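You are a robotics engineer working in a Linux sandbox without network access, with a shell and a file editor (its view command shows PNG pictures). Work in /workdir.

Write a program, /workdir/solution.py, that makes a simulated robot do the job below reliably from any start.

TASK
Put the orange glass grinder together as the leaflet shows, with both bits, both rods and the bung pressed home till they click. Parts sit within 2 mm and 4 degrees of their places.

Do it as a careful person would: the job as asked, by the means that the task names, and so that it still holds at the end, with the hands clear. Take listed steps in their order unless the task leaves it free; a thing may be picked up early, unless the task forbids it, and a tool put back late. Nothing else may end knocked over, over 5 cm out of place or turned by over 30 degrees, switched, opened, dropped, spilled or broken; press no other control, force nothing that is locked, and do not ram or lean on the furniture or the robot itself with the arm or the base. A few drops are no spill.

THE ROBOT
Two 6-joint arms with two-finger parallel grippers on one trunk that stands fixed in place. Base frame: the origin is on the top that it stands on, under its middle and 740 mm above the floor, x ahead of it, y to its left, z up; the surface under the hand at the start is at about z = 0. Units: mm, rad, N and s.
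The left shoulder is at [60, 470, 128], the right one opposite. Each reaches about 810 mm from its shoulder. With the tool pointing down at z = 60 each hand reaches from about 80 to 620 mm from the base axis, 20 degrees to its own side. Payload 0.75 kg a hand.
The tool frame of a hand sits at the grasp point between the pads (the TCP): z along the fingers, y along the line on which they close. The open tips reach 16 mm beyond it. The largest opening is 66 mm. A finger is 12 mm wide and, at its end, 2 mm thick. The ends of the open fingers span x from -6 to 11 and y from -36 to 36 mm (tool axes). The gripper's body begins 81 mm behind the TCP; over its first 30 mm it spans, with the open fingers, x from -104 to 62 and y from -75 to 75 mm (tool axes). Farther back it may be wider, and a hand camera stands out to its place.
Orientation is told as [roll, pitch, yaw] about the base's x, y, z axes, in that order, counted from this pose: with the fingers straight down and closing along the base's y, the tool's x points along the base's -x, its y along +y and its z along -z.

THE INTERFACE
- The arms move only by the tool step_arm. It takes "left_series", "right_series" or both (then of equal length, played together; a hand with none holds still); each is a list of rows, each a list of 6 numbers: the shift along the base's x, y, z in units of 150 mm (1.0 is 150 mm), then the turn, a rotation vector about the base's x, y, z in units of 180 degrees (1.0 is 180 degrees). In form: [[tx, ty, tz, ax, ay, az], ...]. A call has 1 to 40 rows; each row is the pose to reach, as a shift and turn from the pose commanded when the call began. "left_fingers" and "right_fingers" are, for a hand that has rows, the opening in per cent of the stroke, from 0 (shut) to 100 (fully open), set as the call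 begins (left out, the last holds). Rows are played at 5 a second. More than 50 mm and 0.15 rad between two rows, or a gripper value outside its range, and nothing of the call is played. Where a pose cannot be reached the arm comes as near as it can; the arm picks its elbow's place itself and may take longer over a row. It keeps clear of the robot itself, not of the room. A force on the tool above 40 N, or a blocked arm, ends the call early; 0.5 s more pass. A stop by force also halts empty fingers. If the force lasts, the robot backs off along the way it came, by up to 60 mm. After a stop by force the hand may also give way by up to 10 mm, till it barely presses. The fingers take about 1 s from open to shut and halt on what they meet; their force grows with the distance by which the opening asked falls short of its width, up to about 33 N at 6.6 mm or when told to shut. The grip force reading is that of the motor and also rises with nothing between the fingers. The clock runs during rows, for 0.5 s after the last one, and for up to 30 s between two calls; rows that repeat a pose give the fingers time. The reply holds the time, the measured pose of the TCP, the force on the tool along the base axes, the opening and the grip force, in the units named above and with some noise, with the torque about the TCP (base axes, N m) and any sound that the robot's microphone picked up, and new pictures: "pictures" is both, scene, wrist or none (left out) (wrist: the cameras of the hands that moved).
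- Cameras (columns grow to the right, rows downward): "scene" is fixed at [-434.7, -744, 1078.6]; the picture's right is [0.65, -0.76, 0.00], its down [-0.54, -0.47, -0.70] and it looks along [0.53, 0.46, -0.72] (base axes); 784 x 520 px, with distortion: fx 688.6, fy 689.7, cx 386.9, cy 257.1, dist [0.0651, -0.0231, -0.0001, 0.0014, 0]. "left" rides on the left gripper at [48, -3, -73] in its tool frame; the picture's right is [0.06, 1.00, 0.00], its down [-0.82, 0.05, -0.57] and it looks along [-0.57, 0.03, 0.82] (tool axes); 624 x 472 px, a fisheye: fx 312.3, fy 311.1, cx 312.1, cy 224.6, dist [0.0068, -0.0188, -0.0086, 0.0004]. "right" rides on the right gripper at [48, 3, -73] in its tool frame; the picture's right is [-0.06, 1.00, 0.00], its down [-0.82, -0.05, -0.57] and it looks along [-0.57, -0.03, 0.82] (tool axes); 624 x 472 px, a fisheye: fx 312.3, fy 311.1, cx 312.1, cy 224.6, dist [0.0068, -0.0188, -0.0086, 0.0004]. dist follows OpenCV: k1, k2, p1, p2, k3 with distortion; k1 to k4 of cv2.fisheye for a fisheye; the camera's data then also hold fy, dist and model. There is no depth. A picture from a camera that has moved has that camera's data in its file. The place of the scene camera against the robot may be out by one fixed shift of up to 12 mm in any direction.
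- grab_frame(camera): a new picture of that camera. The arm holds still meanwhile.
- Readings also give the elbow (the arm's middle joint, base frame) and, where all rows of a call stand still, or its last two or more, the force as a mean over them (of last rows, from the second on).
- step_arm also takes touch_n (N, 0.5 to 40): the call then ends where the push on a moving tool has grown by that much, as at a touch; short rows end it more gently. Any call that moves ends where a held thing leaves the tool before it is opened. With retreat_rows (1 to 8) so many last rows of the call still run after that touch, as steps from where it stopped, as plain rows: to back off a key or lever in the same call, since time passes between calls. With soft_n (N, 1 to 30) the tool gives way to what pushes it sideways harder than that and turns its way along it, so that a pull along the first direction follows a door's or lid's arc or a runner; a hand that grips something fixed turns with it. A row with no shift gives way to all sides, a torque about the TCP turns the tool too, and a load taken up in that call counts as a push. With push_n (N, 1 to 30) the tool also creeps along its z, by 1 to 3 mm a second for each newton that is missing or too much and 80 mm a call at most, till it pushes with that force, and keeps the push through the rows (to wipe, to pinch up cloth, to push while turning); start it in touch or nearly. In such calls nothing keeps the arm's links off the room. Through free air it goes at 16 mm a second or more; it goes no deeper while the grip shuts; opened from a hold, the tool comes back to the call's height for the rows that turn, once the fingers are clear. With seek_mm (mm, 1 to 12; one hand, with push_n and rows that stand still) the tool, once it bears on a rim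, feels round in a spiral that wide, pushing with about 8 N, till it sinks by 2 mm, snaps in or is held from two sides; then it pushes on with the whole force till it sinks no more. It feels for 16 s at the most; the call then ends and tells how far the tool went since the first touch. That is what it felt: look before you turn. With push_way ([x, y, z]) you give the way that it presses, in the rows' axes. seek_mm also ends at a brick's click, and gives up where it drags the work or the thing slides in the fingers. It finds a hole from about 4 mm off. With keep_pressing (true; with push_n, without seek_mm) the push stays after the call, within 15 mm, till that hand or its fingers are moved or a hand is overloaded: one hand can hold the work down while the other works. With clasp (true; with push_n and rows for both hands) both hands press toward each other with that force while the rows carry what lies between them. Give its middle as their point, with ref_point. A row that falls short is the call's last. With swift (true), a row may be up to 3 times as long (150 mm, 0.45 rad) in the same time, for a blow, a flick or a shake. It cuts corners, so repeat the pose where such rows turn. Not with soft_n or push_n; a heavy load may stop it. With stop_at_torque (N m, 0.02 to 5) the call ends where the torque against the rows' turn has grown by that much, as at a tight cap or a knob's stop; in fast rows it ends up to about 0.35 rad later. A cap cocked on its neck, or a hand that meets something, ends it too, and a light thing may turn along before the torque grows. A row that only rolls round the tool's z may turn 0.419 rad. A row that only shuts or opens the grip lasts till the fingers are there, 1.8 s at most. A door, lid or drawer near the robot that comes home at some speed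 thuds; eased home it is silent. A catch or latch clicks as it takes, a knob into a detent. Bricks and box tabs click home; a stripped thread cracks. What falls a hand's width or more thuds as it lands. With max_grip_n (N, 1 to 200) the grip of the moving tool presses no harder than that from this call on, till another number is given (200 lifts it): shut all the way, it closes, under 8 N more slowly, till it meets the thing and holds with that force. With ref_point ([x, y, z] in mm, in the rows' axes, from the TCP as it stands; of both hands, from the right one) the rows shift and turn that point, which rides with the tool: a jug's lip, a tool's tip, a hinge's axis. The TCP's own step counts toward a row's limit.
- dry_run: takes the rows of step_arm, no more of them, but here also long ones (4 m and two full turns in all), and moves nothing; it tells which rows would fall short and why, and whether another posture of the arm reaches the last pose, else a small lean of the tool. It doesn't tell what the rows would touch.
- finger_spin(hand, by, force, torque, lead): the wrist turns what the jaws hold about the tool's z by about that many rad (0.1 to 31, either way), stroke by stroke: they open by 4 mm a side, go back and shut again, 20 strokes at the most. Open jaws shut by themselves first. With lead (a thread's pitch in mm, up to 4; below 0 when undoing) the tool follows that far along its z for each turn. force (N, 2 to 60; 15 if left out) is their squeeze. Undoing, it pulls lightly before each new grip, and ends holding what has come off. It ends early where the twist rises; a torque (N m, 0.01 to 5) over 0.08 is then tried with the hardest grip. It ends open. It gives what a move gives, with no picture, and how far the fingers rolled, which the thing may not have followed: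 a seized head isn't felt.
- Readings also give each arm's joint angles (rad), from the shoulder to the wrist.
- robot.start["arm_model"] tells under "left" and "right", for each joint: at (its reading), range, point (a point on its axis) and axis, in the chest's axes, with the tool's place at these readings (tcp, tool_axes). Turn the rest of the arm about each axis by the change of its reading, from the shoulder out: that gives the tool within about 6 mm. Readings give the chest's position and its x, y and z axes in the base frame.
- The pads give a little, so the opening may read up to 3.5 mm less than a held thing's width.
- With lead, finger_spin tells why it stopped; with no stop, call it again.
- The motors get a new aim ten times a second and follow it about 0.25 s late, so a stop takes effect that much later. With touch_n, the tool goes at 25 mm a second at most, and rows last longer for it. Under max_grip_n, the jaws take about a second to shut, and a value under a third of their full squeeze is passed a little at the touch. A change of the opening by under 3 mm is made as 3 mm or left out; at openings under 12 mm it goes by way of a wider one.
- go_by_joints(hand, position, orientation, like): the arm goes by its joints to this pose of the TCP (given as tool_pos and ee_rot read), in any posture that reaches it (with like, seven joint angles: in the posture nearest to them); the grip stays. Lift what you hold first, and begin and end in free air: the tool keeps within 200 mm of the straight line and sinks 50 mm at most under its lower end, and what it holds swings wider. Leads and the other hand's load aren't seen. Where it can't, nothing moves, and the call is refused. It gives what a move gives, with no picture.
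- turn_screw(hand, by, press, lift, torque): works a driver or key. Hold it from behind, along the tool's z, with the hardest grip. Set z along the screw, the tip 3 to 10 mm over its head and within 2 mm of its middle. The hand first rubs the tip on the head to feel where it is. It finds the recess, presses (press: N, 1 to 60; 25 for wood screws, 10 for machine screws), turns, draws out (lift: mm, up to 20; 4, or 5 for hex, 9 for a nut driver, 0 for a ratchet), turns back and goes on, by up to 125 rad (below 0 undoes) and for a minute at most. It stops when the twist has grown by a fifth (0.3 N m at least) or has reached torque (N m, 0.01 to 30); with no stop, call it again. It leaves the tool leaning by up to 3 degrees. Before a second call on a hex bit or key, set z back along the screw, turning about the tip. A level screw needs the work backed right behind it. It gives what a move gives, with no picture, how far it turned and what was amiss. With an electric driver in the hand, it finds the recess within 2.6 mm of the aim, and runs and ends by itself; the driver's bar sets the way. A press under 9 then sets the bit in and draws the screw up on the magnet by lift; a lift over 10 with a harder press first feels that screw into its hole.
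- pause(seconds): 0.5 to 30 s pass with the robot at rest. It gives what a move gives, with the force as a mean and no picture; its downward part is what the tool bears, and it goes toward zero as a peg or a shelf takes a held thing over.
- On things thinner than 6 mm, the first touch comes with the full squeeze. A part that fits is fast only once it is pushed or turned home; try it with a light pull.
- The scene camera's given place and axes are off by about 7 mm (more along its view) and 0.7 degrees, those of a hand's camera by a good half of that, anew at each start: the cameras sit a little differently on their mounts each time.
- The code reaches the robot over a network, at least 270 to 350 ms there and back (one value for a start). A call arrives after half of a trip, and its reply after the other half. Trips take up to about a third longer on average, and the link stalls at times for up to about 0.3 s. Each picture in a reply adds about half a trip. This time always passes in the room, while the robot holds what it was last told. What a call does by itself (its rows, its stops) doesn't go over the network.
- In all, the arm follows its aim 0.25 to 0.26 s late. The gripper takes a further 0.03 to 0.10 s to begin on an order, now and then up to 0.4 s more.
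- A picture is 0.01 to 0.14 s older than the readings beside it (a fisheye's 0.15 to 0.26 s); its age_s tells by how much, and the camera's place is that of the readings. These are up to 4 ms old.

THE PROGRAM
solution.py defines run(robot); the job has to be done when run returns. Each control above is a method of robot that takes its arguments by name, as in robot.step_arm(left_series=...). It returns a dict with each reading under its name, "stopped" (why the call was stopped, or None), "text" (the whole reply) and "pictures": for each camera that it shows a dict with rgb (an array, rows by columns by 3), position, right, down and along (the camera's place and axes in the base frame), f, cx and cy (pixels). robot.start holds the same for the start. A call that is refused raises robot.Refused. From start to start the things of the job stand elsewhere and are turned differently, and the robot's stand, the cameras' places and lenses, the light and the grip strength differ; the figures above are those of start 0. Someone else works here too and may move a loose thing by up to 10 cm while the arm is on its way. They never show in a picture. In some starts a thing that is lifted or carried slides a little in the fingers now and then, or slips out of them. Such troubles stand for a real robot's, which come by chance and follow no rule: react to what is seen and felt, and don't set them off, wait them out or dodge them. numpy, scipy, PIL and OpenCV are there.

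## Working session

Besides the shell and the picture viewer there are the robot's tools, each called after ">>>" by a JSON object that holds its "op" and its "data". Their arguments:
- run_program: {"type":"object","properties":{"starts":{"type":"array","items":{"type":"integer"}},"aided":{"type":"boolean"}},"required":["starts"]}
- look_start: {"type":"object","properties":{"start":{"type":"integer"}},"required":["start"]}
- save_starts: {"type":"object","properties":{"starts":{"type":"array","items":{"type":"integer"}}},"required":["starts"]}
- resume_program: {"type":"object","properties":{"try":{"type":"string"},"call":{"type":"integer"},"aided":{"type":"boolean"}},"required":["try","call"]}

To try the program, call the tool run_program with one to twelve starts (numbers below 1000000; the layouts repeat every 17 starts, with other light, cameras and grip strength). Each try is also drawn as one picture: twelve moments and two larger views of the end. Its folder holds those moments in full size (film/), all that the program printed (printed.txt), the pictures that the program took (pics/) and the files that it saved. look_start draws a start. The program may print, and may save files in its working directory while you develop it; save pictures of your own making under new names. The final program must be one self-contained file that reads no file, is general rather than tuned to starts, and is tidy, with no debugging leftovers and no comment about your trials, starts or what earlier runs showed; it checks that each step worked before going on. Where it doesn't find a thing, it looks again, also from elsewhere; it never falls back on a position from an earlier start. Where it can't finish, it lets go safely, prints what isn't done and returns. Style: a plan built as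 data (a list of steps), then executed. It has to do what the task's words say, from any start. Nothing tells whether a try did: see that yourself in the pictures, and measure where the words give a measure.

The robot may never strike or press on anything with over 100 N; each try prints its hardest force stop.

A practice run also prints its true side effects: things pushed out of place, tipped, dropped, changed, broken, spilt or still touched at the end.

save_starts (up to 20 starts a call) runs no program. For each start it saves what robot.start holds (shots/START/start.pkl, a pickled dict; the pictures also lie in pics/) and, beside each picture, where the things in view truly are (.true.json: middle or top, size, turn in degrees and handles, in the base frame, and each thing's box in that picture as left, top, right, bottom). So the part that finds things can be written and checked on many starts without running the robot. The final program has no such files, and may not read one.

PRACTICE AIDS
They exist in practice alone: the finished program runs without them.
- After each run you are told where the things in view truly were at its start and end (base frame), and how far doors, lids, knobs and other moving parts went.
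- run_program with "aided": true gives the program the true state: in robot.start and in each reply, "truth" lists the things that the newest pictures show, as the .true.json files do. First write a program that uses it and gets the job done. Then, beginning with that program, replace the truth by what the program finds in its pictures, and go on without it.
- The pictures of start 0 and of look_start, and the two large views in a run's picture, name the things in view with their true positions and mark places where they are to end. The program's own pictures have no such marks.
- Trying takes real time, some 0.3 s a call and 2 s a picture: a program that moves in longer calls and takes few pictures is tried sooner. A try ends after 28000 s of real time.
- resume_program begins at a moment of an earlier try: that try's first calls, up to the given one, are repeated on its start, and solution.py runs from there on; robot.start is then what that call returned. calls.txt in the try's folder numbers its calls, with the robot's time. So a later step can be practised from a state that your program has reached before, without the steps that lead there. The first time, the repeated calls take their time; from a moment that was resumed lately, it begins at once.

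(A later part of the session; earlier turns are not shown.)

```bash
cd /workdir/dev; cat p50_belief.py p55_view.py
```

```text
# ------------------------------------------------------------------ where things are

class Belief:
    """A tree of frames with one joint covariance (a Kalman filter): arms, cameras and things.

    An arm's true tool is its foot, then its joints with their fixed errors, then a small bend
    that changes with posture.
    """

    BEND, PLAY = spread(0.8, 0.8, 0.8, 0.2, 0.2, 0.2), spread(0.55, 0.55, 0.15, 0.1, 0.1, 0.5)

    def __init__(self, arms):
        self.pose, self.parent, self.slot, self.P = {}, {}, {}, np.zeros((0, 0))
        self.errors, self.joints, self.seated, self.scores = {}, {}, {}, {}
        for arm in arms:
            self.errors[arm.name + " joints"], self.joints[arm.name + " joints"] = np.zeros(6), arm.joints
            self.place(arm.name + " foot", arm.shoulder, None, spread(2, 2, 2, 0.4, 0.4, 0.4))
            self.place(arm.name + " joints", np.eye(4), arm.name + " foot", np.diag(np.square(np.array([1.2, 0.7, 0.7, 3, 1.8, 2]) * DEG)))
            self.place(arm.name, np.eye(4), arm.name + " joints", self.BEND)

    def place(self, name, pose, parent, covariance):
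        """Puts a frame at a pose on its parent and forgets what was known of it."""
        if name not in self.slot:
            self.slot[name] = slice(len(self.P), len(self.P) + 6)
            self.P = np.pad(self.P, (0, 6))
        s = self.slot[name]
        self.pose[name], self.parent[name] = pose, parent
        self.P[s], self.P[:, s] = 0, 0
        self.P[s, s] = covariance

    def shake(self):
        """Seated parts may have shifted, but only within the play of their seats."""
        for name, seat in self.seated.items():
            self.place(name, seat, self.parent[name], self.PLAY)

    def things(self):
        return [name for name in KINDS if name in self.pose]

    def riders(self, name):
        """The things that stand on this one, or on those."""
        direct = [rider for rider in self.things() if self.parent[rider] == name]
        return direct + [rider for under in direct for rider in self.riders(under)]

    def loosen(self, name, covariance, axes=None):
        """Allows for an unseen move; the covariance is in the axes of that pose in the frame."""
        A = np.eye(6) if axes is None else riding(inverse(axes))
        self.P[self.slot[name], self.slot[name]] += A @ covariance @ A.T

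    def track(self, arm):
        """Takes over the arm's joint readings."""
        key, s = arm.name + " joints", self.slot[arm.name]
        keep = np.exp(-np.linalg.norm(arm.joints - self.joints[key]) / 1.5)
        self.joints[key] = arm.joints
        self.pose[arm.name] = nudge(np.eye(4), keep * offset(np.eye(4), self.pose[arm.name]))
        self.P[s] *= keep
        self.P[:, s] *= keep
        self.P[s, s] += (1.01 - keep ** 2) * self.BEND

    def chain(self, name):
        if name is None:
            return np.eye(4), np.zeros((6, len(self.P)))
        T, J = self.chain(self.parent[name])
        step, own = self.pose[name], np.eye(6)
        if name in self.errors:
            q = self.joints[name] + self.errors[name]
            step, own = forward(q), jacobian(q)
        J = riding(step) @ J
        J[:, self.slot[name]] += own
        return T @ step, J

    def relation(self, name, seen_from):
        (A, JA), (B, JB) = self.chain(seen_from), self.chain(name)
        T = inverse(A) @ B
        return T, JB - riding(T) @ JA

    def where(self, name, seen_from=None):
        return self.relation(name, seen_from)[0]

    def doubt(self, name, seen_from=None):
        H = self.relation(name, seen_from)[1]
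        return H @ self.P @ H.T

    def hang(self, name, parent):
        """From now on the frame rides on another parent."""
        T, H = self.relation(name, parent)
        F = np.eye(len(self.P))
        F[self.slot[name]] = H
        self.pose[name], self.parent[name], self.scores[name], self.P = T, parent, 0, F @ self.P @ F.T

    def observe(self, name, seen_from, pose, info, pull=np.zeros(6), blur=np.zeros((6, 6))):
        """Takes in a measured pose with its normal equations; blur is an error that they leave out."""
        done = np.zeros(len(self.P))
        for _ in range(2):
            T, H = self.relation(name, seen_from)
            gain = self.P @ H.T @ np.linalg.inv(np.eye(6) + info @ (H @ self.P @ H.T + blur))
            change = gain @ (info @ (offset(T, pose) + H @ done) + pull) - done
            done += change
            for key, s in self.slot.items():
                if key in self.errors:
                    self.errors[key] = self.errors[key] + change[s]
                else:
                    self.pose[key] = nudge(self.pose[key], change[s])
        self.P -= gain @ info @ H @ self.P
        self.P = (self.P + self.P.T) / 2

    def surprise(self, name, seen_from, pose, info, pull, blur):
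        """Chi-square of such a measurement against what is believed."""
        T, H = self.relation(name, seen_from)
        noise = np.linalg.inv(info + np.linalg.inv(spread(50, 50, 50, 60, 60, 60)))
        miss = offset(T, pose) + noise @ pull
        return float(miss @ np.linalg.solve(H @ self.P @ H.T + blur + noise, miss))

    def joints_for(self, hand, tools):
        """The joint readings that put the true tool at these poses."""
        return backward(inverse(self.pose[hand + " foot"]) @ tools @ inverse(self.pose[hand])) - self.errors[hand + " joints"]

    def links_at(self, hand, q):
        """The true elbow, wrist and tool for joint readings."""
        foot = self.pose[hand + " foot"]
        elbow, wrist, T = links(q + self.errors[hand + " joints"])
        return apply(foot, elbow), apply(foot, wrist), foot @ T @ self.pose[hand]


# ------------------------------------------------------------------ finding things in a picture

STILL = spread(0.1, 0.1, 0.15, 0.05, 0.05, 0.05)


class Sight:
    """How a thing expected at some pose, with that covariance, shows in a picture.

    Colours narrow down a vague pose before the edges are fitted. A thing that rides on another,
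    or in a hand, mirrors what is near it; so its edges count for more than its colours.
    """

    def __init__(self, view, shape, T, covariance, others, parent=None):
        picture, self.fit, self.score, self.support, self.merit = view.picture, None, 0.0, 0.0, 0.0
        patch = Patch(picture, shape, T, others)
        self.distance = np.linalg.norm(apply(T, np.mean(shape.bounds, 0)))
        reach = np.ptp(shape.bounds, axis=0).max() / 2
        vague = np.sqrt(np.trace(covariance[:3, :3]) + reach ** 2 * np.trace(covariance[3:, 3:])) / self.distance > 0.016
        vague &= parent is None
        if vague and len(patch.points) > 30:
            patch = Patch(picture, shape, patch.search(covariance), others)
            patch = Patch(picture, shape, patch.search(covariance / 16, 4), others)
        _, self.agreement, self.share = patch.rate()
        if not vague or self.share > 0.1 and self.agreement > 0.25:
            self.fit = Fit(picture, shape, patch.pose, covariance, others, view.up, parent is None, 3.0 if vague else None)
            self.score, self.support = self.fit.score, self.fit.support
            self.merit = self.support - 0.3 * self.fit.outline.weight.sum()
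            _, self.agreement, self.share = Patch(picture, shape, self.fit.pose, others).rate()
        pixels = np.median(np.ptp(shape.bounds, axis=0)) * picture.focal[0] / self.distance
        self.agreement = min(1.0, self.agreement * (1 + 6 / pixels))  # blur dulls the colours of what looks small
        self.worth = self.score * self.agreement
        self.good = self.support > 6 and self.score > 0.38 and self.agreement > 0.4 and self.worth > 0.24
        self.good |= not vague and self.support > 10 and self.score > (0.34 if parent in HANDS else 0.52)


class View:
    """A picture of a hand's camera, held against the belief."""

    def __init__(self, belief, hand, picture):
        self.belief, self.hand, self.picture, self.camera = belief, hand, picture, hand + " camera"
        self.up, self.seen, self.hints = belief.where(self.camera)[2, :3], [], []

    def bodies(self, but=()):
        """The known things, as the camera should see them."""
        things = [(KINDS[name].shape, self.belief.where(name, self.camera)) for name in self.belief.things() if name not in but]
        return things + [(FIXED, inverse(self.belief.where(self.camera)))]

    def shows(self, name):
        """The share of the thing that should be in view."""
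        return Patch(self.picture, KINDS[name].shape, self.belief.where(name, self.camera), self.bodies([name])).rate()[2]

    def sight(self, name, slack=0, start=np.zeros(6)):
        T, covariance = nudge(self.belief.where(name, self.camera), start), self.belief.doubt(name, self.camera)
        return Sight(self, KINDS[name].shape, T, covariance + self.blur(name) + slack, self.bodies([name]), self.belief.parent[name])

    def blur(self, name):
        """What a fit is off by, beyond its own noise."""
        kind = KINDS[name]
        far = np.linalg.norm(apply(self.belief.where(name, self.camera), kind.middle)) / 100
        mm, degrees = 0.05 + 0.08 * far, 0.05 + 5 * far / kind.size.max()
        return spread(mm, mm, mm, degrees, degrees, degrees)

    def learn(self, name, sight, limit=60):
        """Takes a sight into the belief, unless it is poor or at odds with it."""
        if not sight.good:
            return False
        measured = (name, self.camera, sight.fit.pose, sight.fit.info, sight.fit.pull, self.blur(name))
        sight.surprise = self.belief.surprise(*measured)
        if sight.surprise < limit:
            self.belief.observe(*measured)
            self.belief.scores[name] = max(sight.score, self.belief.scores.get(name, 0))
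        return sight.surprise < limit

    def blobs(self, kind, but):
        """Rays to spots of the thing's colours that nothing known accounts for, with the height of what lies under them."""
        picture, eye = self.picture, self.belief.where(self.camera)
        mask = (np.max([picture.likeness(c) for c in kind.colours], 0) > 0.5) & (picture.clear > 0)
        v, u = (2 * i for i in np.nonzero(mask[::2, ::2]))
        rays = picture.rays(np.c_[u, v])
        down = rays @ eye[:3, :3].T
        ground = eye[:3, 3] - down * (eye[2, 3] / np.minimum(down[:, 2:], -1e-3))
        depth, _, colour = cast_all(self.bodies(but), rays, -3.0)
        alike = [NAMES.index(c) for c in kind.colours]
        keep = (np.abs(ground[:, :2] - (300, 0)) < (480, 700)).all(1) & ~np.isin(colour, alike)
        if "leaflet" in self.belief.things() and "leaflet" not in but:
            keep &= np.isinf(cast_all([(KINDS["leaflet"].shape, self.belief.where("leaflet", self.camera))], rays, -6.0)[0])
        mask = np.zeros((mask.shape[0] // 2 + 1, mask.shape[1] // 2 + 1), np.uint8)
        mask[v[keep] // 2, u[keep] // 2] = 1
        count, labels = cv2.connectedComponents(cv2.dilate(mask, np.ones((3, 3), np.uint8)))
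        label, table, found = labels[v // 2, u // 2] * keep, picture.likeness("table")[::2, ::2] > 0.4, []
        for i in np.flatnonzero(np.bincount(label, minlength=count)[1:] > 2) + 1:
            ray, under = unit(rays[label == i].mean(0)), np.median(depth[label == i])
            slope = -(eye[2, :3] @ ray)
            height = max(0, eye[2, 3] - slope * under)
            area = np.sum(label == i) * (2 * (eye[2, 3] - height) / slope / picture.focal[0]) ** 2
            blob = (labels == i).astype(np.uint8)[:table.shape[0], :table.shape[1]]
            ring = (cv2.dilate(blob, np.ones((5, 5), np.uint8)) > blob) & (picture.clear[::2, ::2] > 0)
            ratio = area / np.prod(np.sort(kind.size)[1:])
            if slope > 0.35 and 0.03 < ratio < 4 and (height > 0 or table[ring].sum() > 0.3 * ring.sum()):
                found.append((abs(np.log(ratio / 0.7)), ray, height))
        return [blob[1:] for blob in sorted(found, key=lambda blob: blob[0])[:4]]

    def attempt(self, shape, guess, covariance, but):
        self.belief.place("guess", guess, None, covariance)
        T, doubt = self.belief.where("guess", self.camera), self.belief.doubt("guess", self.camera)
        sight = Sight(self, shape, T, doubt + STILL, self.bodies(but))
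        sight.guess, sight.covariance = guess, covariance
        return sight

    def guesses(self, kind, shape, rest, ray, height, others):
        """Poses in which the thing would rest so with its middle near that ray, the likeliest first."""
        eye, rated = self.belief.where(self.camera), []
        same = kind.repeats if abs(rest[2, 2]) > 0.99 else 1
        for yaw in np.arange(0, 360 / same, 22.5 if kind.size.max() > 100 else 30) if same else [0]:
            T = frame((0, 0, height), turn(EZ * yaw * DEG)) @ rest
            middle, way = apply(T, kind.middle), eye[:3, :3] @ ray
            T = frame(eye[:3, 3] + way * (middle[2] - eye[2, 3]) / way[2] - middle) @ T
            patch = Patch(self.picture, shape, inverse(eye) @ T, others)
            if kind.size.max() < 100 and len(patch.points) > 30:
                patch = Patch(self.picture, shape, patch.search(lying(T, 5, 10), 3), others)
            rated.append((patch.rate()[0], eye @ patch.pose))
        return [T for _, T in sorted(rated, key=lambda pair: -pair[0])]

    def examine(self, name, ray, height, but):
        """The best sight of the thing on that ray; things mostly stand upright."""
        kind, others, sights = KINDS[name], self.bodies(but), []
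        load = {rider: self.belief.where(rider, name)[:3, 3] for rider in self.belief.riders(name)}
        load = ON_STAND if name == "stand" and name not in self.belief.things() else load
        shape, mm = kind.shape.loaded([(KINDS[rider].shape, shift) for rider, shift in load.items()]), 0.15 * kind.size.max()
        for rest in kind.rests:
            for T in self.guesses(kind, shape, rest, ray, height, others)[:2]:
                sights.append(self.attempt(shape, T, lying(T, mm, 14, height > 0), but))
                sights[-1].worth *= 1 if rest is kind.rests[0] else 0.9
        best, tested = max(sights, key=lambda sight: sight.worth), None
        while best.fit and kind.repeats == 1 and best is not tested and len(sights) < 11:
            found, tested = level(self.belief.where(self.camera) @ best.fit.pose, best.guess), best
            for quarter in range(1, 4) if kind.size[0] / kind.size[1] < 1.2 else [2]:
                T = found @ frame(rotation=turn(EZ * quarter * np.pi / 2))
                sights.append(self.attempt(shape, T, lying(T, 0.3 * mm, 3, height > 0), but))
            best = max(sights, key=lambda sight: sight.worth)
        return best

    def leaflet(self):
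        """Sights of the leaflet, for which each orange picture on white is taken as its view from above."""
        picture, eye = self.picture, self.belief.where(self.camera)
        paper = cv2.blur(picture.likeness("white") * picture.clear, (51, 51)) > 0.3
        printed = cv2.blur(picture.likeness("orange") * picture.clear * paper, (9, 9)) > 0.12
        _, _, boxes, _ = cv2.connectedComponentsWithStats(printed.astype(np.uint8))
        T = frame(rotation=turn(-EZ * np.pi / 2)) @ KINDS["leaflet"].rests[0]
        panel, sights = apply(T, (102, 0, 44)), []
        for box in sorted(boxes[1:], key=lambda box: -box[2] * box[3])[:8]:
            way = eye[:3, :3] @ picture.rays(box[:2] + box[2:4] / 2)
            if min(box[2:4]) > 22 and way[2] < -0.3:
                guess = frame(eye[:3, 3] + way * (panel[2] - eye[2, 3]) / way[2] - panel) @ T
                A = riding(frame((-102, 0, -44)))
                sights.append(self.attempt(KINDS["leaflet"].shape, guess, A @ lying(T, 8, 8) @ A.T + spread(1, 1, 1, 1, 0.3, 0.3), ["leaflet"]))
        return [sight for sight in sights if sight.support > 16]

    def find(self, name):
        """Looks all over the picture for the thing, and tells whether it was found. Spots that might be it are kept as hints."""
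        b, kind, but = self.belief, KINDS[name], [name] + self.belief.riders(name)
        twins = [apply(b.where(n, self.camera), kind.middle) for n in b.things() if n != name and KINDS[n] is kind]
        sights = self.leaflet() if name == "leaflet" else []
        for ray, height in [] if name == "leaflet" else self.blobs(kind, but):
            sight = self.examine(name, ray, height, but)
            self.hints.append((sight.worth + 0.3 * (height == 0), name, apply(sight.guess, kind.middle)))
            rivals = [n for n in KINDS if n != name and KINDS[n].colours is kind.colours is YELLOWS]
            if sight.good and all(self.examine(n, ray, height, but).worth < sight.worth for n in rivals):
                if all(angle_between(apply(sight.fit.pose, kind.middle), twin) * sight.distance > 15 for twin in twins):
                    sights.append(sight)
        if b.parent.get(name, "") is None and not b.riders(name) and self.shows(name) > 0.6:
            sights.append(self.attempt(kind.shape, b.where(name), lying(b.where(name), 2, 4), but))
            sights[-1].worth *= 1.1
        sights = [s for s in sights if s.good and s.worth > 0.28 and s.score > 0.44 and (name == "leaflet" or s.share > 0.6 and s.distance < 620)]
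        if not sights:
            return False
        best = max(sights, key=lambda sight: sight.worth)
        T = level(self.belief.where(self.camera) @ best.fit.pose, best.guess)
        for rider, shift in ON_STAND.items() if name == "stand" and name not in self.belief.things() else ():
            self.belief.place(rider, frame(shift), name, spread(0.6, 0.6, 0.3, 1.5, 1.5, 0.5))
        self.belief.place(name, T, None, best.covariance + lying(T, 60, 30) - lying(T, 0, 0))
        if not kind.repeats:  # a round thing's own turn means nothing, so it is kept from wandering
            self.belief.observe(name, None, T, np.diag([0, 0, 0, 0, 0, 1e6]))
        return self.learn(name, best, np.inf)

    def slacks(self, name):
        """Covariances of how the thing may have moved unseen, a little and a lot; in the fingers it slides down and swivels."""
        belief, parent = self.belief, self.belief.parent[name]
        if parent is None:
            return [lying(belief.where(name), 4, 4)]
        if name in belief.seated:
            return [belief.PLAY / 4]
        if parent not in HANDS:
            return [spread(1.5, 1.5, 1.5, 2, 2, 2), spread(4, 4, 4, 5, 5, 5)]
        A, down = riding(inverse(PAD) @ belief.pose[name]), np.r_[belief.where(parent)[2, :3] * (1, 0, 1), 0, 0, 0]
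        return [A @ (spread(mm, 0.3, mm, 0.7, degrees, 0.7) + 16 * np.outer(down, down)) @ A.T for mm, degrees in ((1, 2), (2.5, 9))]

    def follow(self, name, least):
        """Learns from the thing if at least that share should be in view, and if it is about where it was.
        A held thing that fits worse than it did is looked for more widely."""
        belief, held = self.belief, self.belief.parent[name] in HANDS
        T = belief.where(name, self.camera)
        if np.linalg.norm(T[:3, 3]) > 550 or self.shows(name) < least:
            return False
        first, slacks = self.sight(name), self.slacks(name)
        if first.score > 0.62 and not held and self.learn(name, first):
            return True
        worse = held and first.score < 0.87 * belief.scores.get(name, 0)
        for slack in slacks[1:] if worse else slacks:
            starts = [(slack, np.zeros(6))] + [(slack, start) for start in main_ways(slack) if not first.good]
            if worse:
                A = riding(inverse(PAD) @ belief.pose[name])
                starts += [(slacks[0], A[:, 4] * degrees * DEG) for degrees in range(-18, 19, 4)]
            rated = []
            for covariance, start in starts:
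                sight = self.sight(name, covariance, start)
                moved = offset(T, sight.fit.pose) if sight.fit else start
                rated.append((sight.merit - 0.4 * moved @ np.linalg.solve(slack + self.blur(name), moved), sight))
            merit, second = max(rated, key=lambda pair: pair[0])
            if merit < first.merit + 1.5 + 0.03 * first.support and self.learn(name, first, 30):
                return True
            if second.good and second.score > 0.45:
                belief.loosen(name, slack)
                return self.learn(name, second)
        return False


def main_ways(covariance):
    """The three largest moves that the covariance makes likely, either way."""
    scale = np.array([1, 1, 1, 30, 30, 30])
    sizes, ways = np.linalg.eigh(covariance * np.outer(scale, scale))
    ways = (1.5 * ways * np.sqrt(np.abs(sizes))).T[3:] / scale
    return np.vstack([ways, -ways])


def lying(T, mm, degrees, askew=False):
    """Covariance of a thing at T that may be shifted and turned on a level top."""
    A = riding(frame(rotation=T[:3, :3]))
    return A @ (spread(mm, mm, 3, 6, 6, degrees) if askew else spread(mm, mm, 0.2, 0.15, 0.15, degrees)) @ A.T


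def level(T, like):
    """The pose nearest to T that rests as `like` does."""
    R = T[:3, :3] @ like[:3, :3].T
    return frame((*T[:2, 3], like[2, 3]), turn(EZ * np.arctan2(R[1, 0] - R[0, 1], R[0, 0] + R[1, 1])) @ like[:3, :3])
```

```bash
cd /workdir/runs; sed -n 1,400p 028_start14/notes.txt | cut -c1-150 | awk '/large bit/{f=1} f' | head -150
```

```text
[280] large bit left -0.1 tilt -22 at [ 0.  0. 13.] False
[286]    close left [15.27  0.33 -4.08  0.42]
[297]    grasp [ 0.32 -1.45  0.6 ]
[307]    close large bit [11.99  1.06 -0.02  0.25]
[312]       only ['stand', 'grid', 'large bit']
[318]    rim 30.5 [0.45 1.19 0.09]
[322]       only ['grid', 'large bit']
[327]    felt [0.1 5.6 0.6] [-2.7  0.9 17.1]
[329]       only ['grid', 'large bit']
[329]    seen [0.2 6.  0.5] 
[331]       only ['grid', 'large bit']
[331]    circle 1.3 4 [0.2 6.  0.4] [ 0.9 -0.5  2. ]  
[333]       only ['grid', 'large bit']
[333]    circle 1.3 4 [0.3 5.9 0.5] [ 1.  -1.   7.5]  
[335]       only ['grid', 'large bit']
[335]    circle 1.3 4 [0.3 5.8 0.5] [ 0.   1.3 10.7]  
[337]       only ['grid', 'large bit']
[337]    circle 1.3 4 [0.3 4.3 0.5] [ 0.9 -3.  17.8]  
[339]       only ['grid', 'large bit']
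[339]    circle 1.3 4 [0.1 4.  0.7] [ 1.4  1.6 16.8]  
[341]       only ['grid', 'large bit']
[341]    circle 1.3 4 [0.  4.  0.7] [ 3.7 -6.6 26.9]  
[343]       only ['grid', 'large bit']
[343]    circle 1.3 4 [0.  3.9 1. ] [ 3.  -3.4 28.1]  
[345] large bit: it didn't click
[353]    close large bit [11.56  1.12 -0.3   0.16]
[362]    rim 30.5 [0.28 1.22 0.53]
[371]    felt [0.5 8.  0.3] [-1.2 -2.5  9.7]
[373]    seen [0.5 8.  0.4] 
[375]    circle 1.3 4 [0.4 8.  0.5] [ 2.4 -8.6  7.6]  
[377]    circle 1.3 4 [0.3 7.1 0.7] [-0.1  1.7  3.8]  
[379]    circle 1.3 4 [0.2 6.8 0.6] [ 2.3 -4.6 12.9]  
[381]    circle 1.3 4 [0.2 6.  0.6] [-1.6  6.1 13.2]  
[383]    circle 1.3 4 [0.3 4.2 0.6] [ 1.5 -2.  18.8]  
[385]    circle 1.3 4 [0.2 3.8 0.7] [ 0.1  4.3 20.7]  
[387]    circle 1.3 4 [0.4 3.6 1.7] [  5.1 -11.1  31. ]  
[389] large bit: it didn't click
[398]    close large bit [17.71  1.96  3.62  0.39]
[413] large bit right 0.11 tilt -22 at [ 0.  0. 13.] False
[419]    close right [23.51  0.33  1.55  0.16]
[430]    grasp [ 0.15 -1.03  0.53]
[441]    close large bit [14.93  0.61  1.87  0.41]
[448]    rim 30.5 [0.18 2.03 0.62]
[460]    felt [0.7 9.2 2.1] [-0.3  7.4  9.7]
[462]       only ['grid', 'large bit']
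[462]    seen [0.5 8.9 1.8] 
[464]       only ['grid', 'large bit']
[464]    circle 1.3 4 [0.5 8.7 1.8] [-1.9 -8.2 -1.9]  
[466]       only ['grid', 'large bit']
[466]    circle 1.3 4 [0.5 8.7 1.6] [-0.2  2.6  8.7]  
[468]       only ['grid', 'large bit']
[468]    circle 1.3 4 [0.4 7.1 1.6] [ 0.   7.7 14.8]  
[470]       only ['grid', 'large bit']
[470]    circle 1.3 4 [0.5 5.9 1.6] [-2.7 -3.3 15.2]  
[472]       only ['grid', 'large bit']
[472]    circle 1.3 4 [0.3 0.6 1.2] [-0.5  1.9 16.4] CLICK 
[474]       only ['grid', 'large bit']
[474]    circle 1.3 4 [0.3 0.6 1.5] [ 0.4  9.9 32.4] CLICK 
[476]       only ['grid', 'large bit']
[476]    circle 1.3 4 [0.2 0.6 1.6] [-2.6  0.3 31.3] CLICK 
[480]    after True [1.04 1.74 1.01]
[482] small bit right 0.25 tilt -22 at [ 0.  0. 10.] False
[488]    close right [16.69  0.59 -0.    0.24]
[502]    grasp [ 0.51 -1.8   0.75]
[512]    close small bit [22.29  0.54  1.97  0.61]
[521]    rim 8.2 [0.05 3.66 0.62]
[527]       only ['stand', 'grid', 'small bit']
[529]       only ['stand', 'grid', 'small bit']
[529]    circle 1.5 1 [2.1 8.2 2.1] [-4.9 -9.1  0.7]  
[531]       only ['stand', 'grid', 'small bit']
[531]    circle 2 1 [2.4 8.3 8.6] [-2.8  2.7  4.9]  
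[533]       only ['stand', 'grid', 'small bit']
[533]    circle 2.5 1 [1.9 8.  9.6] [-5.4 -5.3  1.6]  
[535]       only ['stand', 'grid', 'small bit']
[535]    circle 3 1 [ 2.   8.1 10.1] [-4.2  0.1  8. ]  
[535]    felt [ 2.   8.1 10.1] [-4.2  0.1  8. ]
[537]       only ['stand', 'grid', 'small bit']
[537]    seen [ 2.1  8.2 10.2] 
[543]    close small bit [9.35 0.4  3.49 0.46]
[554]    rim 8.2 [0.42 3.22 2.21]
[558]       only ['grid', 'small bit']
[560]       only ['grid', 'small bit']
[560]    circle 1.5 1 [ 1.8 10.2  1.9] [-1.  -2.4  0. ]  
[562]       only ['grid', 'small bit']
[562]    circle 2 1 [0.7 9.8 2. ] [0.4 5.7 3. ]  
[564]       only ['grid', 'small bit']
[564]    circle 2.5 1 [1.4 9.4 2.1] [-1.5  0.8  1.9]  
[566]       only ['grid', 'small bit']
[566]    circle 3 1 [1.4 8.9 2.2] [-3.6 -6.5  1.2]  
[566]    felt [1.4 8.9 2.2] [-3.6 -6.5  1.2]
[568]       only ['grid', 'small bit']
[568]    seen [1.4 8.9 2.2] 
[570]       only ['grid', 'small bit']
[570]    circle 1.3 4 [1.5 8.2 2.3] [2.4 8.6 5.1]  
[572]       only ['grid', 'small bit']
[572]    circle 1.3 4 [1.4 7.3 2.5] [-1.9 -5.4  4.4]  
[574]       only ['grid', 'small bit']
[574]    circle 1.3 4 [1.5 5.4 2.7] [-2.7 -9.7  7.9]  
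[576]       only ['grid', 'small bit']
[576]    circle 1.3 4 [1.6 1.4 2.9] [-3.1  2.3 17.6] CLICK 
[578]       only ['grid', 'small bit']
[578]    circle 1.3 4 [1.5 1.2 2.7] [-5.3 -6.7 20.3] CLICK 
[580]       only ['grid', 'small bit']
[580]    circle 1.3 4 [1.4 1.1 2.7] [-6.1  0.6 29.7] CLICK 
[582]       only ['grid', 'small bit']
[582]    circle 1.3 4 [1.4 1.  2.7] [ -8.1 -11.2  29.1] CLICK 
[586]    after True [1.46 1.91 2.47]
[588]    after True [0.86 1.95 4.38]
[590]    after True [1.18 1.45 4.23]
[590] small bit: it doesn't sit right
[595] small bit left -0.05 tilt -15 at [ 0.  0. 10.] False
[597] small bit: lost sight of it on the way down
[651] small bit: can't find the small bit
[699] small bit: can't find the small bit
[749] small bit: can't find the small bit
[806] small bit: can't find the small bit
[856] small bit: can't find the small bit
[858] small bit right 0.43 tilt -22 at [ 0.  0. 10.] False
[864]    close right [20.45  0.78  1.41  0.59]
[876]    grasp [ 0.21 -1.53  1.19]
[879]       only ['stand', 'grid', 'small bit']
[879]    circle 1.3 4 [0.6 1.1 3.8] [-1.1 -2.3  0. ] CLICK 
[881]       only ['stand', 'grid', 'small bit']
[881]    circle 1.3 4 [0.7 1.1 3.7] [-0.2  0.2  1.4] CLICK 
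[883]       only ['stand', 'grid', 'small bit']
[883]    circle 1.3 4 [0.7 1.2 3.8] [ 2.7 14.7 14.9] CLICK 
[885]       only ['stand', 'grid', 'small bit']
[885]    circle 1.3 4 [0.8 1.2 3.7] [ 1.  10.1 17.1] CLICK 
[887]       only ['stand', 'grid', 'small bit']
[887]    circle 1.3 4 [0.8 1.1 3.6] [-3.  -6.7 11.8] CLICK 
[889]       only ['stand', 'grid', 'small bit']
[889]    circle 1.3 4 [0.6 0.4 3.5] [ 0.6  7.9 22.2] CLICK 
[891]       only ['stand', 'grid', 'small bit']
[891]    circle 1.3 4 [0.4 0.3 3.3] [-2.3 -2.6 21.1] CLICK 
[895]    after True [0.68 1.19 2.84]
[897]    after True [0.84 2.1  1.49]
[900] first rod left -0.28 tilt -15 at [ 0.  0. 33.] False
[906]    close left [26.63  1.86  0.89  0.22]
[914]    grasp [0.48 0.59 0.23]
[925]    close first rod [25.67  1.43  3.6   0.57]
[936]    rim 14 [0.26 1.04 0.55]
[947]    felt [0.9 1.7 1.8] [ 6.  -9.7  9.3]
[949]    seen [0.6 2.2 1.6] 
[951]    circle 1.3 4 [0.6 2.1 1.4] [ 6.1 -8.6  9.5]  
[953]    circle 1.3 4 [0.1 2.2 1.2] [ 5.7 -7.8 11. ]  
[955]    circle 1.3 4 [0.3 2.3 1.1] [ 0.7 -1.  12.1]  
[957]    circle 1.3 4 [0.3 1.3 1.1] [-2.6  4.6 12.6] CLICK 
[959]    circle 1.3 4 [0.1 0.6 1.1] [ 4.8 -5.9 23.2] CLICK 
[961]    circle 1.3 4 [0.2 1.1 0.8] [ 2.7 -3.7 28.3] CLICK 
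[963]    circle 1.3 4 [0.1 1.  0.8] [ 1.2 -1.  29.2] CLICK 
```

```bash
cd /workdir/dev; export OMP_NUM_THREADS=1; cat sc.py lk.py an_end.py x_log.py; python sc.py 028_start14 326 346 | cut -c1-200
```

```text
"""sc.py RUN FIRST LAST : the calls"""
from core import *
import sys
L=pickle.load(open(f'/workdir/runs/{sys.argv[1]}/log.pkl','rb')); a,b=int(sys.argv[2]),int(sys.argv[3])
for i,(n,k,r) in enumerate(L['log'],1):
    if a<=i<=b:
        if n=='grab_frame': print(i,'pic',k['camera']); continue
        if n=='go_by_joints': print(i,n,r[k['hand']+'_tool_pos']); continue
        h='left' if 'left_series' in k else 'right'; s=np.array(k[h+'_series'])
        extra=[x for x in r['text'].split('\n') if not x.startswith(('clock','left_','right_','chest') ) and 'joints allow' not in x and not x.startswith(('zzz',))]
        print(i,h[0],len(s),(s[-1,:3]*150).round(1),{x:(round(y,1) if isinstance(y,float) else y) for x,y in k.items() if 'series' not in x and y is not None},'->',np.array(r[h+'_tool_pos']),'F',np.array(r[h+'_force']),'w',r[h+'_grip_width'],r[h+'_finger_force'],' '.join(extra)[:260])
"""lk.py RUN FIRST LAST : looks with their fits, and the belief against the truth"""
from core import *
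import sys
L=pickle.load(open(f'/workdir/runs/{sys.argv[1]}/log.pkl','rb')); a,b=int(sys.argv[2]),int(sys.argv[3])
for v in L['views']:
    if a<=v['call']<=b:
        r=L['log'][v['call']-1][2]; tr={TRUE.get(t['name'],t['name']):t for t in r.get('truth',[])}
        s=' '.join(f"{n['name']}{'' if n['ok'] else '!'} {n['score']:.2f}/{n['support']:.0f}/{n['surprise']:.0f}" for n in v['notes'])
        print(v['call'],v['hand'][0],s)
        if v['notes'] and len(sys.argv)>4:
            W=v['notes'][-1]['where']
            for n in sys.argv[4:]:
                if n in tr and 'base' in tr:
                    T=inverse(W['base'])@W[n]; t,bs=tr[n],tr['base']
                    d=turn(-EZ*bs['yaw']*DEG)@(np.array(t['centre'])-bs['centre'])+KINDS['base'].middle
                    print('      ',n,'believed',apply(T,KINDS[n].middle).round(1),(Rotation.from_matrix(T[:3,:3]).as_rotvec()/DEG).round(1),'true',d.round(1),t.get('tilt'),t['yaw']-bs['yaw'])
"""an_end.py RUNPREFIX... : the true end state of each part, and its tilt when it snapped"""
from core import *
import glob,sys
for d in sorted(sum((glob.glob(f'/workdir/runs/{p}*') for p in sys.argv[1:]),[])):
    L=pickle.load(open(d+'/log.pkl','rb'))
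    tr=[r['truth'] for n,k,r in L['log'] if r.get('truth')]
    end=tr[-1]; base=[t for t in end if 'base' in t['name']][0]
    out=[]
    for t in end:
        if not any(x in t['name'] for x in ('base','leaflet','stand')):
            c=turn(-EZ*base['yaw']*DEG)@(np.array(t['centre'])-base['centre'])
            out.append(f"{TRUE.get(t['name'],t['name']).split()[-2 if 'bit' in t['name'] else -1][:5]} {t['centre'][2]:.0f}/{t['tilt']}")
    sn=[[t['tilt'] for t in r['truth'] if 'small' in t['name']] for n,k,r in L['log'] if 'snap' in r.get('text','') and r.get('truth')]
    print(d[14:],len(L['log']),' '.join(out),'small at snaps',sum(sn,[]))

import pickle, time, traceback, os
_run = run
class Recorder:
    def __init__(s, robot):
        s.robot, s.Refused, s.start, s.log = robot, robot.Refused, robot.start, []
    def pack(s, r):
        r = dict(r); r['pictures'] = {k: {**d, 'rgb': cv2.imencode('.png', d['rgb'])[1]} for k, d in (r.get('pictures') or {}).items()}
        return r
    def __getattr__(s, name):
        def call(**k):
            r = getattr(s.robot, name)(**k); s.log.append((name, k, s.pack(r))); return r
        return call
_print = print
_views = []
_learn, _view, _sight = View.learn, Rig.view, View.sight
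def learn(s, name, sight, limit=60):
    ok = _learn(s, name, sight, limit)
    px = s.picture.project(apply(sight.fit.pose, sight.fit.outline.points)) if sight.fit and hasattr(sight.fit, 'merit') else None
    s.notes.append(dict(name=name, ok=ok, score=sight.score, agreement=sight.agreement, share=sight.share, support=sight.support, surprise=getattr(sight, 'surprise', -1), px=px,
        merit=None if px is None else sight.fit.merit, pose=sight.fit.pose if sight.fit else None, info=sight.fit.info if sight.fit else None,
        where={n: s.belief.where(n) for n in s.belief.things() + [s.hand, s.camera]}, doubt=s.belief.doubt(name, s.hand)))
    return ok
def view(s, hand):
    v = _view(s, hand); v.notes = []; _views.append(dict(call=len(s.robot.log), hand=hand, notes=v.notes, held=s.held(hand))); return v
View.learn, Rig.view = learn, view
def run(robot):
    global print
    rec = Recorder(robot)
    notes = open('notes.txt', 'w')
    def print(*a):
        _print(f'[{len(rec.log)}]', *a, file=notes, flush=True)
        if not str(a[0]).startswith(' ') and len(a) < 5: _print(f'[{len(rec.log)}]', *a)
    try: _run(rec)
    except Exception: _print(traceback.format_exc())
    pickle.dump(dict(start=rec.pack(robot.start), log=rec.log, views=_views), open('log.pkl', 'wb'))
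326 l 2 [-0.2  0.  -4.4] {} -> [286.   41.9 120.4] F [-0.7 -0.8 12.6] w 16.7 32.6 
327 l 2 [-0.2  0.  -3.7] {} -> [286.2  41.9 119.3] F [-2.7  0.9 17.1] w 16.7 32.9 
328 go_by_joints [286.1, 41.9, 119.3]
329 pic left
330 l 11 [-1.   1.1 -7.4] {} -> [286.2  42.  119.3] F [ 0.9 -0.5  2. ] w 16.7 32.7 
331 pic left
332 l 11 [-1.   1.2 -6.3] {} -> [286.2  42.1 119.2] F [ 1.  -1.   7.5] w 16.7 33.2 
333 pic left
334 l 11 [-1.   1.3 -6.3] {} -> [286.2  42.1 119.1] F [ 0.   1.3 10.7] w 16.7 32.8 
335 pic left
336 l 11 [-1.1  1.3 -6.4] {} -> [286.2  42.3 117.3] F [ 0.9 -3.  17.8] w 16.7 33.1 
337 pic left
338 l 11 [-1.2  1.5 -7.8] {} -> [286.4  42.4 116.9] F [ 1.4  1.6 16.8] w 16.7 33.2 
339 pic left
340 l 11 [-1.3  1.5 -6.4] {} -> [286.5  42.2 116.7] F [ 3.7 -6.6 26.9] w 16.7 32.9 
341 pic left
342 l 11 [-1.4  1.6 -6.2] {} -> [286.5  42.2 116.4] F [ 3.  -3.4 28.1] w 16.7 33.1 
343 pic left
344 go_by_joints [286.2, 42.1, 116.5]
345 l 9 [-2.2  1.3 51.6] {} -> [285.   42.9 157.1] F [ 0.   0.  -6.9] w 16.7 33.5 
346 l 3 [0. 0. 0.] {} -> [284.9  42.5 158.1] F [ 1.1 -0.4 -6.1] w 16.7 32.9 
```

```bash
cd /workdir/dev; cat p15_parts.py p75_grips.py
```

```text
# ------------------------------------------------------------------ the things of the job

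TOP, STAND_TOP = 72.0, 18.0  # heights of the motor base's top and of the stand
LEDGE, PLATE = 19.0, 6.6  # height of the pan's ledges, thickness of the grid
SHAFT, SOCKET_X, SOCKET_Y = (0, 5), 60, 78


def base_shape():
    s = Shape(4.0)
    s.box((-84.7, 84.7), (-94.8, 94.8), (5, TOP), "orange", foot=0.3)
    for k in (1, -1):
        s.box((k * 69, k * 75.8), (-30, 0), (TOP, TOP + 5.9), "orange", foot=0.5)
        s.box((-15, 15), (k * 69 - 15, k * 75.8 - 15), (TOP, TOP + 5.9), "orange", foot=0.5)
        s.hole(k * SOCKET_X, SOCKET_Y, 5.65, TOP)
    s.post(*SHAFT, 5.95, (TOP, TOP + 21.5), "steel", foot=0.5)
    s.post(*SHAFT, 4, (TOP, TOP + 52.5), "steel", trust=0.3, side=1)
    return s


def pan_shape():
    s = Shape(3.0)
    s.box((-67.9, 67.9), (-67.9, 67.9), (0, 3.6), "black", trust=0, foot=0.3)
    for k in (1, -1):
        s.box((k * 65.15, k * 67.9), (-67.9, 67.9), (0, 25.3), "black")
        s.box((-67.9, 67.9), (k * 65.15, k * 67.9), (0, 25.3), "black")
        s.box((k * 59.3, k * 65.15), (-65.15, 65.15), (3.6, LEDGE - 0.5), "black", foot=0.5)
        s.line((-65, k * 65.15, 3.6), (65, k * 65.15, 3.6), 0.5)
    s.post(0, 20, 9.4, (3.6, 16), "black", foot=0.5)
    s.hole(0, 20, 7.1, 16)
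    return s


def grid_shape():
    s = Shape(3.0)
    s.box((-64.2, 64.2), (-64.2, 9.4), (0, PLATE), "white", foot=0.3)
    s.box((-64.2, 64.2), (44.6, 64.2), (0, PLATE), "white", foot=0.3)
    for k in (1, -1):
        s.box((k * 10.6, k * 64.2), (9.4, 30.4), (0, PLATE), "white", foot=0.3)
        s.box((k * 13.6, k * 64.2), (30.4, 44.6), (0, PLATE), "white", foot=0.3)
        s.box((k * 59.6, k * 62.8), (-44.8, 44.8), (PLATE, 22.5), "white")
    s.hole(36, -40, 5.95, PLATE)
    for i, j in itertools.product(range(-6, 7), repeat=2):
        if not (abs(i) <= 1 <= j <= 5 or abs(i) == 2 and 3 <= j <= 5 or 3 <= i <= 5 and -5 <= j <= -4):
            s.spot(9 * i, 9 * j, PLATE + 0.18, 2.95, 0.5)
    return s


def sponge_shape():
    s = Shape(1.5)
    s.box((-12, 12), (-5.2, 5.2), (0, 46), "yellow", trust=0.5, foot=0.5)
    s.box((-13, 13), (-6.5, 6.5), (1.5, 44.5), "yellow", foot=1)
    return s


def bung_shape():
    s = Shape(1.5)
    s.post(0, 0, 4.2, (0, 1.2), "red", trust=0, foot=0.3)
    s.post(0, 0, 5.4, (1.2, 7), "red", trust=0, foot=0.5, side=0.5)
    s.post(0, 0, 11, (7, 17.4), "red", foot=1)
    s.post(0, 0, 9.7, (17.4, 19), "red", trust=0.5, side=0)
    return s


def large_bit_shape():
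    s = Shape(1.5)
    s.post(0, 0, 9.45, (0, 2), "olive", trust=0.3, foot=1, side=1)
    s.post(0, 0, 9.45, (2, 16.8), "grit")
    s.post(0, 0, 9.45, (16.8, 21.98), "olive", trust=0, side=1)
    s.hole(0, 0, 9.45, 21.98, "brass")
    s.hole(0, 0, 4.3, 22)
    return s


def small_bit_shape():
    s = Shape(1.5)
    s.post(0, 0, 7.05, (0, 14), "olive", trust=0, foot=1, side=1)
    s.hole(0, 0, 7.05, 14, "brass")
    s.post(0, 0, 2.9, (15.9, 28.6), "grit", foot=0.5)
    return s


def rod_shape():
    s = Shape(1.5)
    s.post(0, 0, 5, (1.5, 14), "steel", trust=0, foot=0.3, side=1)
    s.post(0, 0, 3.5, (0, 1.5), "steel", trust=0, foot=0.3)
    s.post(0, 0, 7.95, (14, 24), "black", foot=1)
    s.post(0, 0, 4.97, (24, 71.5), "steel", trust=0, foot=0.5, side=1)
    s.post(0, 0, 3.3, (71.5, 75), "steel", trust=0.5, side=0)
    return s


def shield_shape():
    s = Shape(2.0)
    for k in (1, -1):
        s.post(k * SOCKET_X, 0, 8.8, (0, 32), "black", foot=1)
        s.hole(k * SOCKET_X, 0, 5.6, 32, trust=0.3)
    s.box((-51.9, 51.9), (-2.5, 2.5), (95, 102), "black", foot=1)
    s.panes.append(np.array([-52, -2, 0, 52, 2, 96]))
    return s


def stand_shape():
    s = Shape(3.0)
    s.box((-169.6, 169.6), (-29.8, 29.8), (0, STAND_TOP - 0.4), "wood", foot=0.3)
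    for x in (40, 90, 140):
        s.hole(x, 0, 5.9, STAND_TOP - 0.3)
    for x in (-140, -20):
        s.post(x, 0, 4.5, (STAND_TOP, 32), "wood", trust=0.3)
    return s


def leaflet_shape():
    """The sheet and its prop, in the axes of the leaning sheet."""
    s = Shape(8.0)
    s.box((-210, 210), (-0.5, 0), (0, 297), "white", trust=0)
    s.line((-210, -0.5, 0), (210, -0.5, 0))
    for x in (-210, 210):
        s.line((x, -0.5, 0), (x, -0.5, 110))
    s.box((71.5, 132), (-0.6, -0.5), (10.5, 77.5), "orange", trust=1, foot=1)
    s.box((78, 126), (-0.7, -0.6), (14, 62), "grey", trust=0)
    s.panes.append(np.array([-210, 0, -90, 210, 170, 297]))
    return s


def fixed_shape():
    """The robot's mast and the feet of its arms."""
    s = Shape(50)
    s.post(0, 0, 60, (0, 70), "black", trust=0)
    s.post(0, 0, 40, (0, 1000), "black", trust=0)
    for side in (1, -1):
        s.post(60, side * 470, 115, (0, 30), "black", trust=0)
        s.post(60, side * 470, 86, (0, 190), "black", trust=0)
    return s


def resting(shape, axis, angle):
    """The pose in which the shape lies on a level top when tipped by that many degrees."""
    R = turn(axis * angle * DEG)
    return frame((0, 0, -min(shape.points @ R[2])), R)


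class Kind:
    """What is known of a thing: its shape, its telling colours, how often it repeats round its
    axis (0 if round), and the ways in which it can lie besides standing upright."""

    def __init__(self, shape, colours, repeats, tipped=(), upright=np.eye(4)):
        self.shape, self.colours, self.repeats = shape, colours, repeats
        self.rests = [upright] + [resting(shape, axis, angle) for axis, angle in tipped]
        self.middle, self.size = np.mean(shape.bounds, 0), np.ptp(shape.bounds, axis=0)


YELLOWS = ["yellow", "brass", "olive"]
ROD = Kind(rod_shape(), ["steel", "black"], 0, [(EX, 93.5)])
KINDS = {
    "base": Kind(base_shape(), ["orange"], 1),
    "stand": Kind(stand_shape(), ["wood"], 1),
    "pan": Kind(pan_shape(), ["black"], 1),
    "grid": Kind(grid_shape(), ["white"], 1),
    "leaflet": Kind(leaflet_shape(), ["white"], 1, upright=frame((0, 0, 10), turn(-31 * DEG * EX))),
    "shield": Kind(shield_shape(), ["black"], 2, [(EX, 94)]),
    "sponge": Kind(sponge_shape(), YELLOWS, 2, [(EX, 90), (EY, 90)]),
    "large bit": Kind(large_bit_shape(), YELLOWS, 0, [(EX, 90), (EX, 180)]),
    "small bit": Kind(small_bit_shape(), YELLOWS, 0, [(EX, 90)]),
    "bung": Kind(bung_shape(), ["red"], 0, [(EX, 46), (EX, 90), (EX, 180)]),
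    "first rod": ROD,
    "second rod": ROD,
}
ON_STAND = {"first rod": (90, 0, 4), "second rod": (40, 0, 4), "shield": (-80, 0, STAND_TOP)}
FIXED = fixed_shape()

# ------------------------------------------------------------------ choosing how to take hold

class Grips:
    """The ways to hold a thing, as tool poses in its axes: one row for each way, one column for
    each turn of the thing that leaves it looking the same."""

    def __init__(self, kind, width, spots, headings, best_tilt=0, force=200):
        self.width, self.force, self.opening = width, force, min(width + 15, 66)
        self.turns = np.array([frame(rotation=turn(EZ * a)) for a in np.linspace(0, 2 * np.pi, kind.repeats or 24, endpoint=False)])
        ways = list(itertools.product(spots, headings, [*np.arange(-60, 61, 7.5), -75, 75, -90, 90]))
        self.tools = np.array([self.turns @ frame(spot[:3], turn(EZ * heading * DEG) @ turn(EY * tilt * DEG) @ DOWN) @ inverse(PAD)
                               for spot, heading, tilt in ways])
        self.cost = np.array([spot[3] + 0.8 * ((tilt - best_tilt) / 45) ** 2 + 0.02 * bool(best_tilt) * max(0, tilt + 8) for spot, _, tilt in ways])
        self.narrowest = max(width - 5, 0.4 * width)


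# Spots are x, y, z and how much worse they hold than the best one. A tilt below zero shows the camera a thing's side.
GRIPS = {
    "pan": Grips(KINDS["pan"], 2.75, [(0, 66.5, 14, 0), (0, -66.5, 14, 0)], (0, 180)),
    "grid": Grips(KINDS["grid"], 3.2, [(61.2, 0, 14, 0), (-61.2, 0, 14, 0)], (90, 270)),
    "bung": Grips(KINDS["bung"], 22, [(0, 0, 14.5, 0), (0, 0, 16.5, 0.3)], (0,), -10, force=18),
    "sponge": Grips(KINDS["sponge"], 26, [(0, 0, 36, 0)], (90,), force=10),
    "large bit": Grips(KINDS["large bit"], 19, [(0, 0, 13, 0), (0, 0, 16, 0.1)], (0,), -10),
    "small bit": Grips(KINDS["small bit"], 14, [(0, 0, 7.5, 0), (0, 0, 9.5, 0.2)], (0,), -10),
    "first rod": Grips(ROD, 10, [(0, 0, 33, 0), (0, 0, 48, 0.3), (0, 0, 64, 0.6)], (0,), -20),
    "shield": Grips(KINDS["shield"], 5, [(0, 0, 93, 0), (25, 0, 93, 0.3), (-25, 0, 93, 0.3)], (0,)),
}
GRIPS["second rod"] = GRIPS["first rod"]


def grip_costs(rig, hand, name, pose, tools, rise):
    """For each of these ways to hold the thing at that pose and to rise from there: its cost and its best turn."""
    b, grips, tools = rig.belief, GRIPS[name], pose @ tools
    low, high = b.joints_for(hand, tools), b.joints_for(hand, raised(tools, rise))
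    cost = np.maximum(strain(low), strain(high)) + np.where(np.abs(high - low).max(-1) < 1.0, 0, np.inf)
    for q in rig.shunned[hand]:
        cost += 0.1 + 0.4 * np.exp(-4 * np.sum((low - q) ** 2, -1))
    able = np.isfinite(cost) & (tools[..., 2, 2] < -0.4)
    cost[~able] = np.inf
    if able.any():
        spheres, room = hand_spheres(grips.opening), rig.room(hand, [name], [(KINDS[name].shape, pose)], alone=True)
        stages = [low[able] + share * (high - low)[able] for share in (0, 0.15, 0.5)]
        near, far = (np.min([room.clearance(q, spheres[part]) for q in stages], 0) for part in (spheres[:, 2] > -10, spheres[:, 2] <= -10))
        near = np.minimum(near, rig.room(hand, [name], alone=True).clearance(low[able], pad_edges(grips.width)))
        cost[able] += 0.1 * np.maximum(0, 3.5 - near) ** 2 + 0.04 * np.maximum(0, 5 - far) ** 2 + 3 * np.maximum(0, 0.5 - np.minimum(near, far))
        cost[able] += np.where(np.minimum(near, far) > -3, 0, np.inf)
    return cost.min(1), cost.argmin(1)


# A hand holds a thing with that grip and takes it to a stopover on the table or, if there is none, to its seat;
# there it has that spin about its own axis.
Carry = collections.namedtuple("Carry", "cost hand grip spin stopover")


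def best_carry(rig, name, start, goal, rise, stopover=False, favoured=None):
    """The best carry from one pose to another; with no start, that of the hand which holds the thing now."""
    grips, carries = GRIPS[name], []
    for hand in [rig.holder(name)] if start is None else HANDS:
        if start is None:
            tools, costs, first = (grips.turns @ rig.belief.where(hand, name))[None], 0, [0]
        else:
            costs, first = grip_costs(rig, hand, name, start, grips.tools, rise)
            able = np.isfinite(costs)
            tools, costs, first = grips.tools[able], (costs + grips.cost - 0.3 * (hand == favoured))[able], first[able]
        if len(tools):
            more, last = grip_costs(rig, hand, name, goal, tools, rise)
            way = np.argmin(costs + more)
            grip = tools[way, first[way]]
            carries.append(Carry((costs + more)[way], hand, grip, tools[way, last[way]] @ inverse(grip), goal if stopover else None))
    return min(carries, key=lambda carry: carry.cost, default=Carry(np.inf, *[None] * 4))


def stopovers(rig, name):
    """Poses in which the thing could be set down on free spots of the table, upright or on its side."""
    kind, chosen = KINDS[name], []
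    spots = np.array(list(itertools.product(range(80, 461, 20), range(-400, 401, 20), [10.0])))
    free = np.min([shape.distance(apply(back, spots)) for shape, back, *_ in rig.room("left", [name]).things], 0)
    free -= np.linalg.norm(kind.size[:2]) / 2
    for i in np.argsort(np.hypot(spots[:, 0] - 200, spots[:, 1]) - 3 * np.minimum(free, 70)):
        if free[i] > 20 and len(chosen) < 5 and all(np.linalg.norm(spots[i] - spot) > 110 for spot in chosen):
            chosen.append(spots[i])
    rests = [kind.rests[0]]
    if rig.belief.where(name)[2, 2] < 0.3:
        rests.append(min(kind.rests, key=lambda rest: abs(rest[2, 2])))
    for rest, spot in itertools.product(rests, chosen):
        for yaw in np.arange(0, 360, 45) if rest[2, 2] < 0.9 else np.arange(0, 360 / kind.repeats, 30) if kind.repeats else [0]:
            yield frame(spot * (1, 1, 0), turn(EZ * yaw * DEG)) @ rest


def plan_carry(rig, name, seat, rise, favoured=None):
    """How to get the thing to its seat: with one grip if that goes well, or else by way of the table.
    With no seat, it is to be set down. The cost is infinite where there is no way."""
    start = None if rig.holder(name) else rig.belief.where(name)
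    best = Carry(np.inf, *[None] * 4) if seat is None else best_carry(rig, name, start, seat, rise, False, favoured)
    for pose in stopovers(rig, name) if best.cost > (5 if start is None else 3.5) else ():
        first = best_carry(rig, name, start, raised(pose, 10 * (start is None)), rise, True, favoured)
        if first.cost + 1.5 < best.cost:
            onward = 0 if seat is None else min(20, best_carry(rig, name, pose, seat, rise).cost)
            best = min(best, first._replace(cost=first.cost + 1.5 + onward), key=lambda carry: carry.cost)
    return best
```

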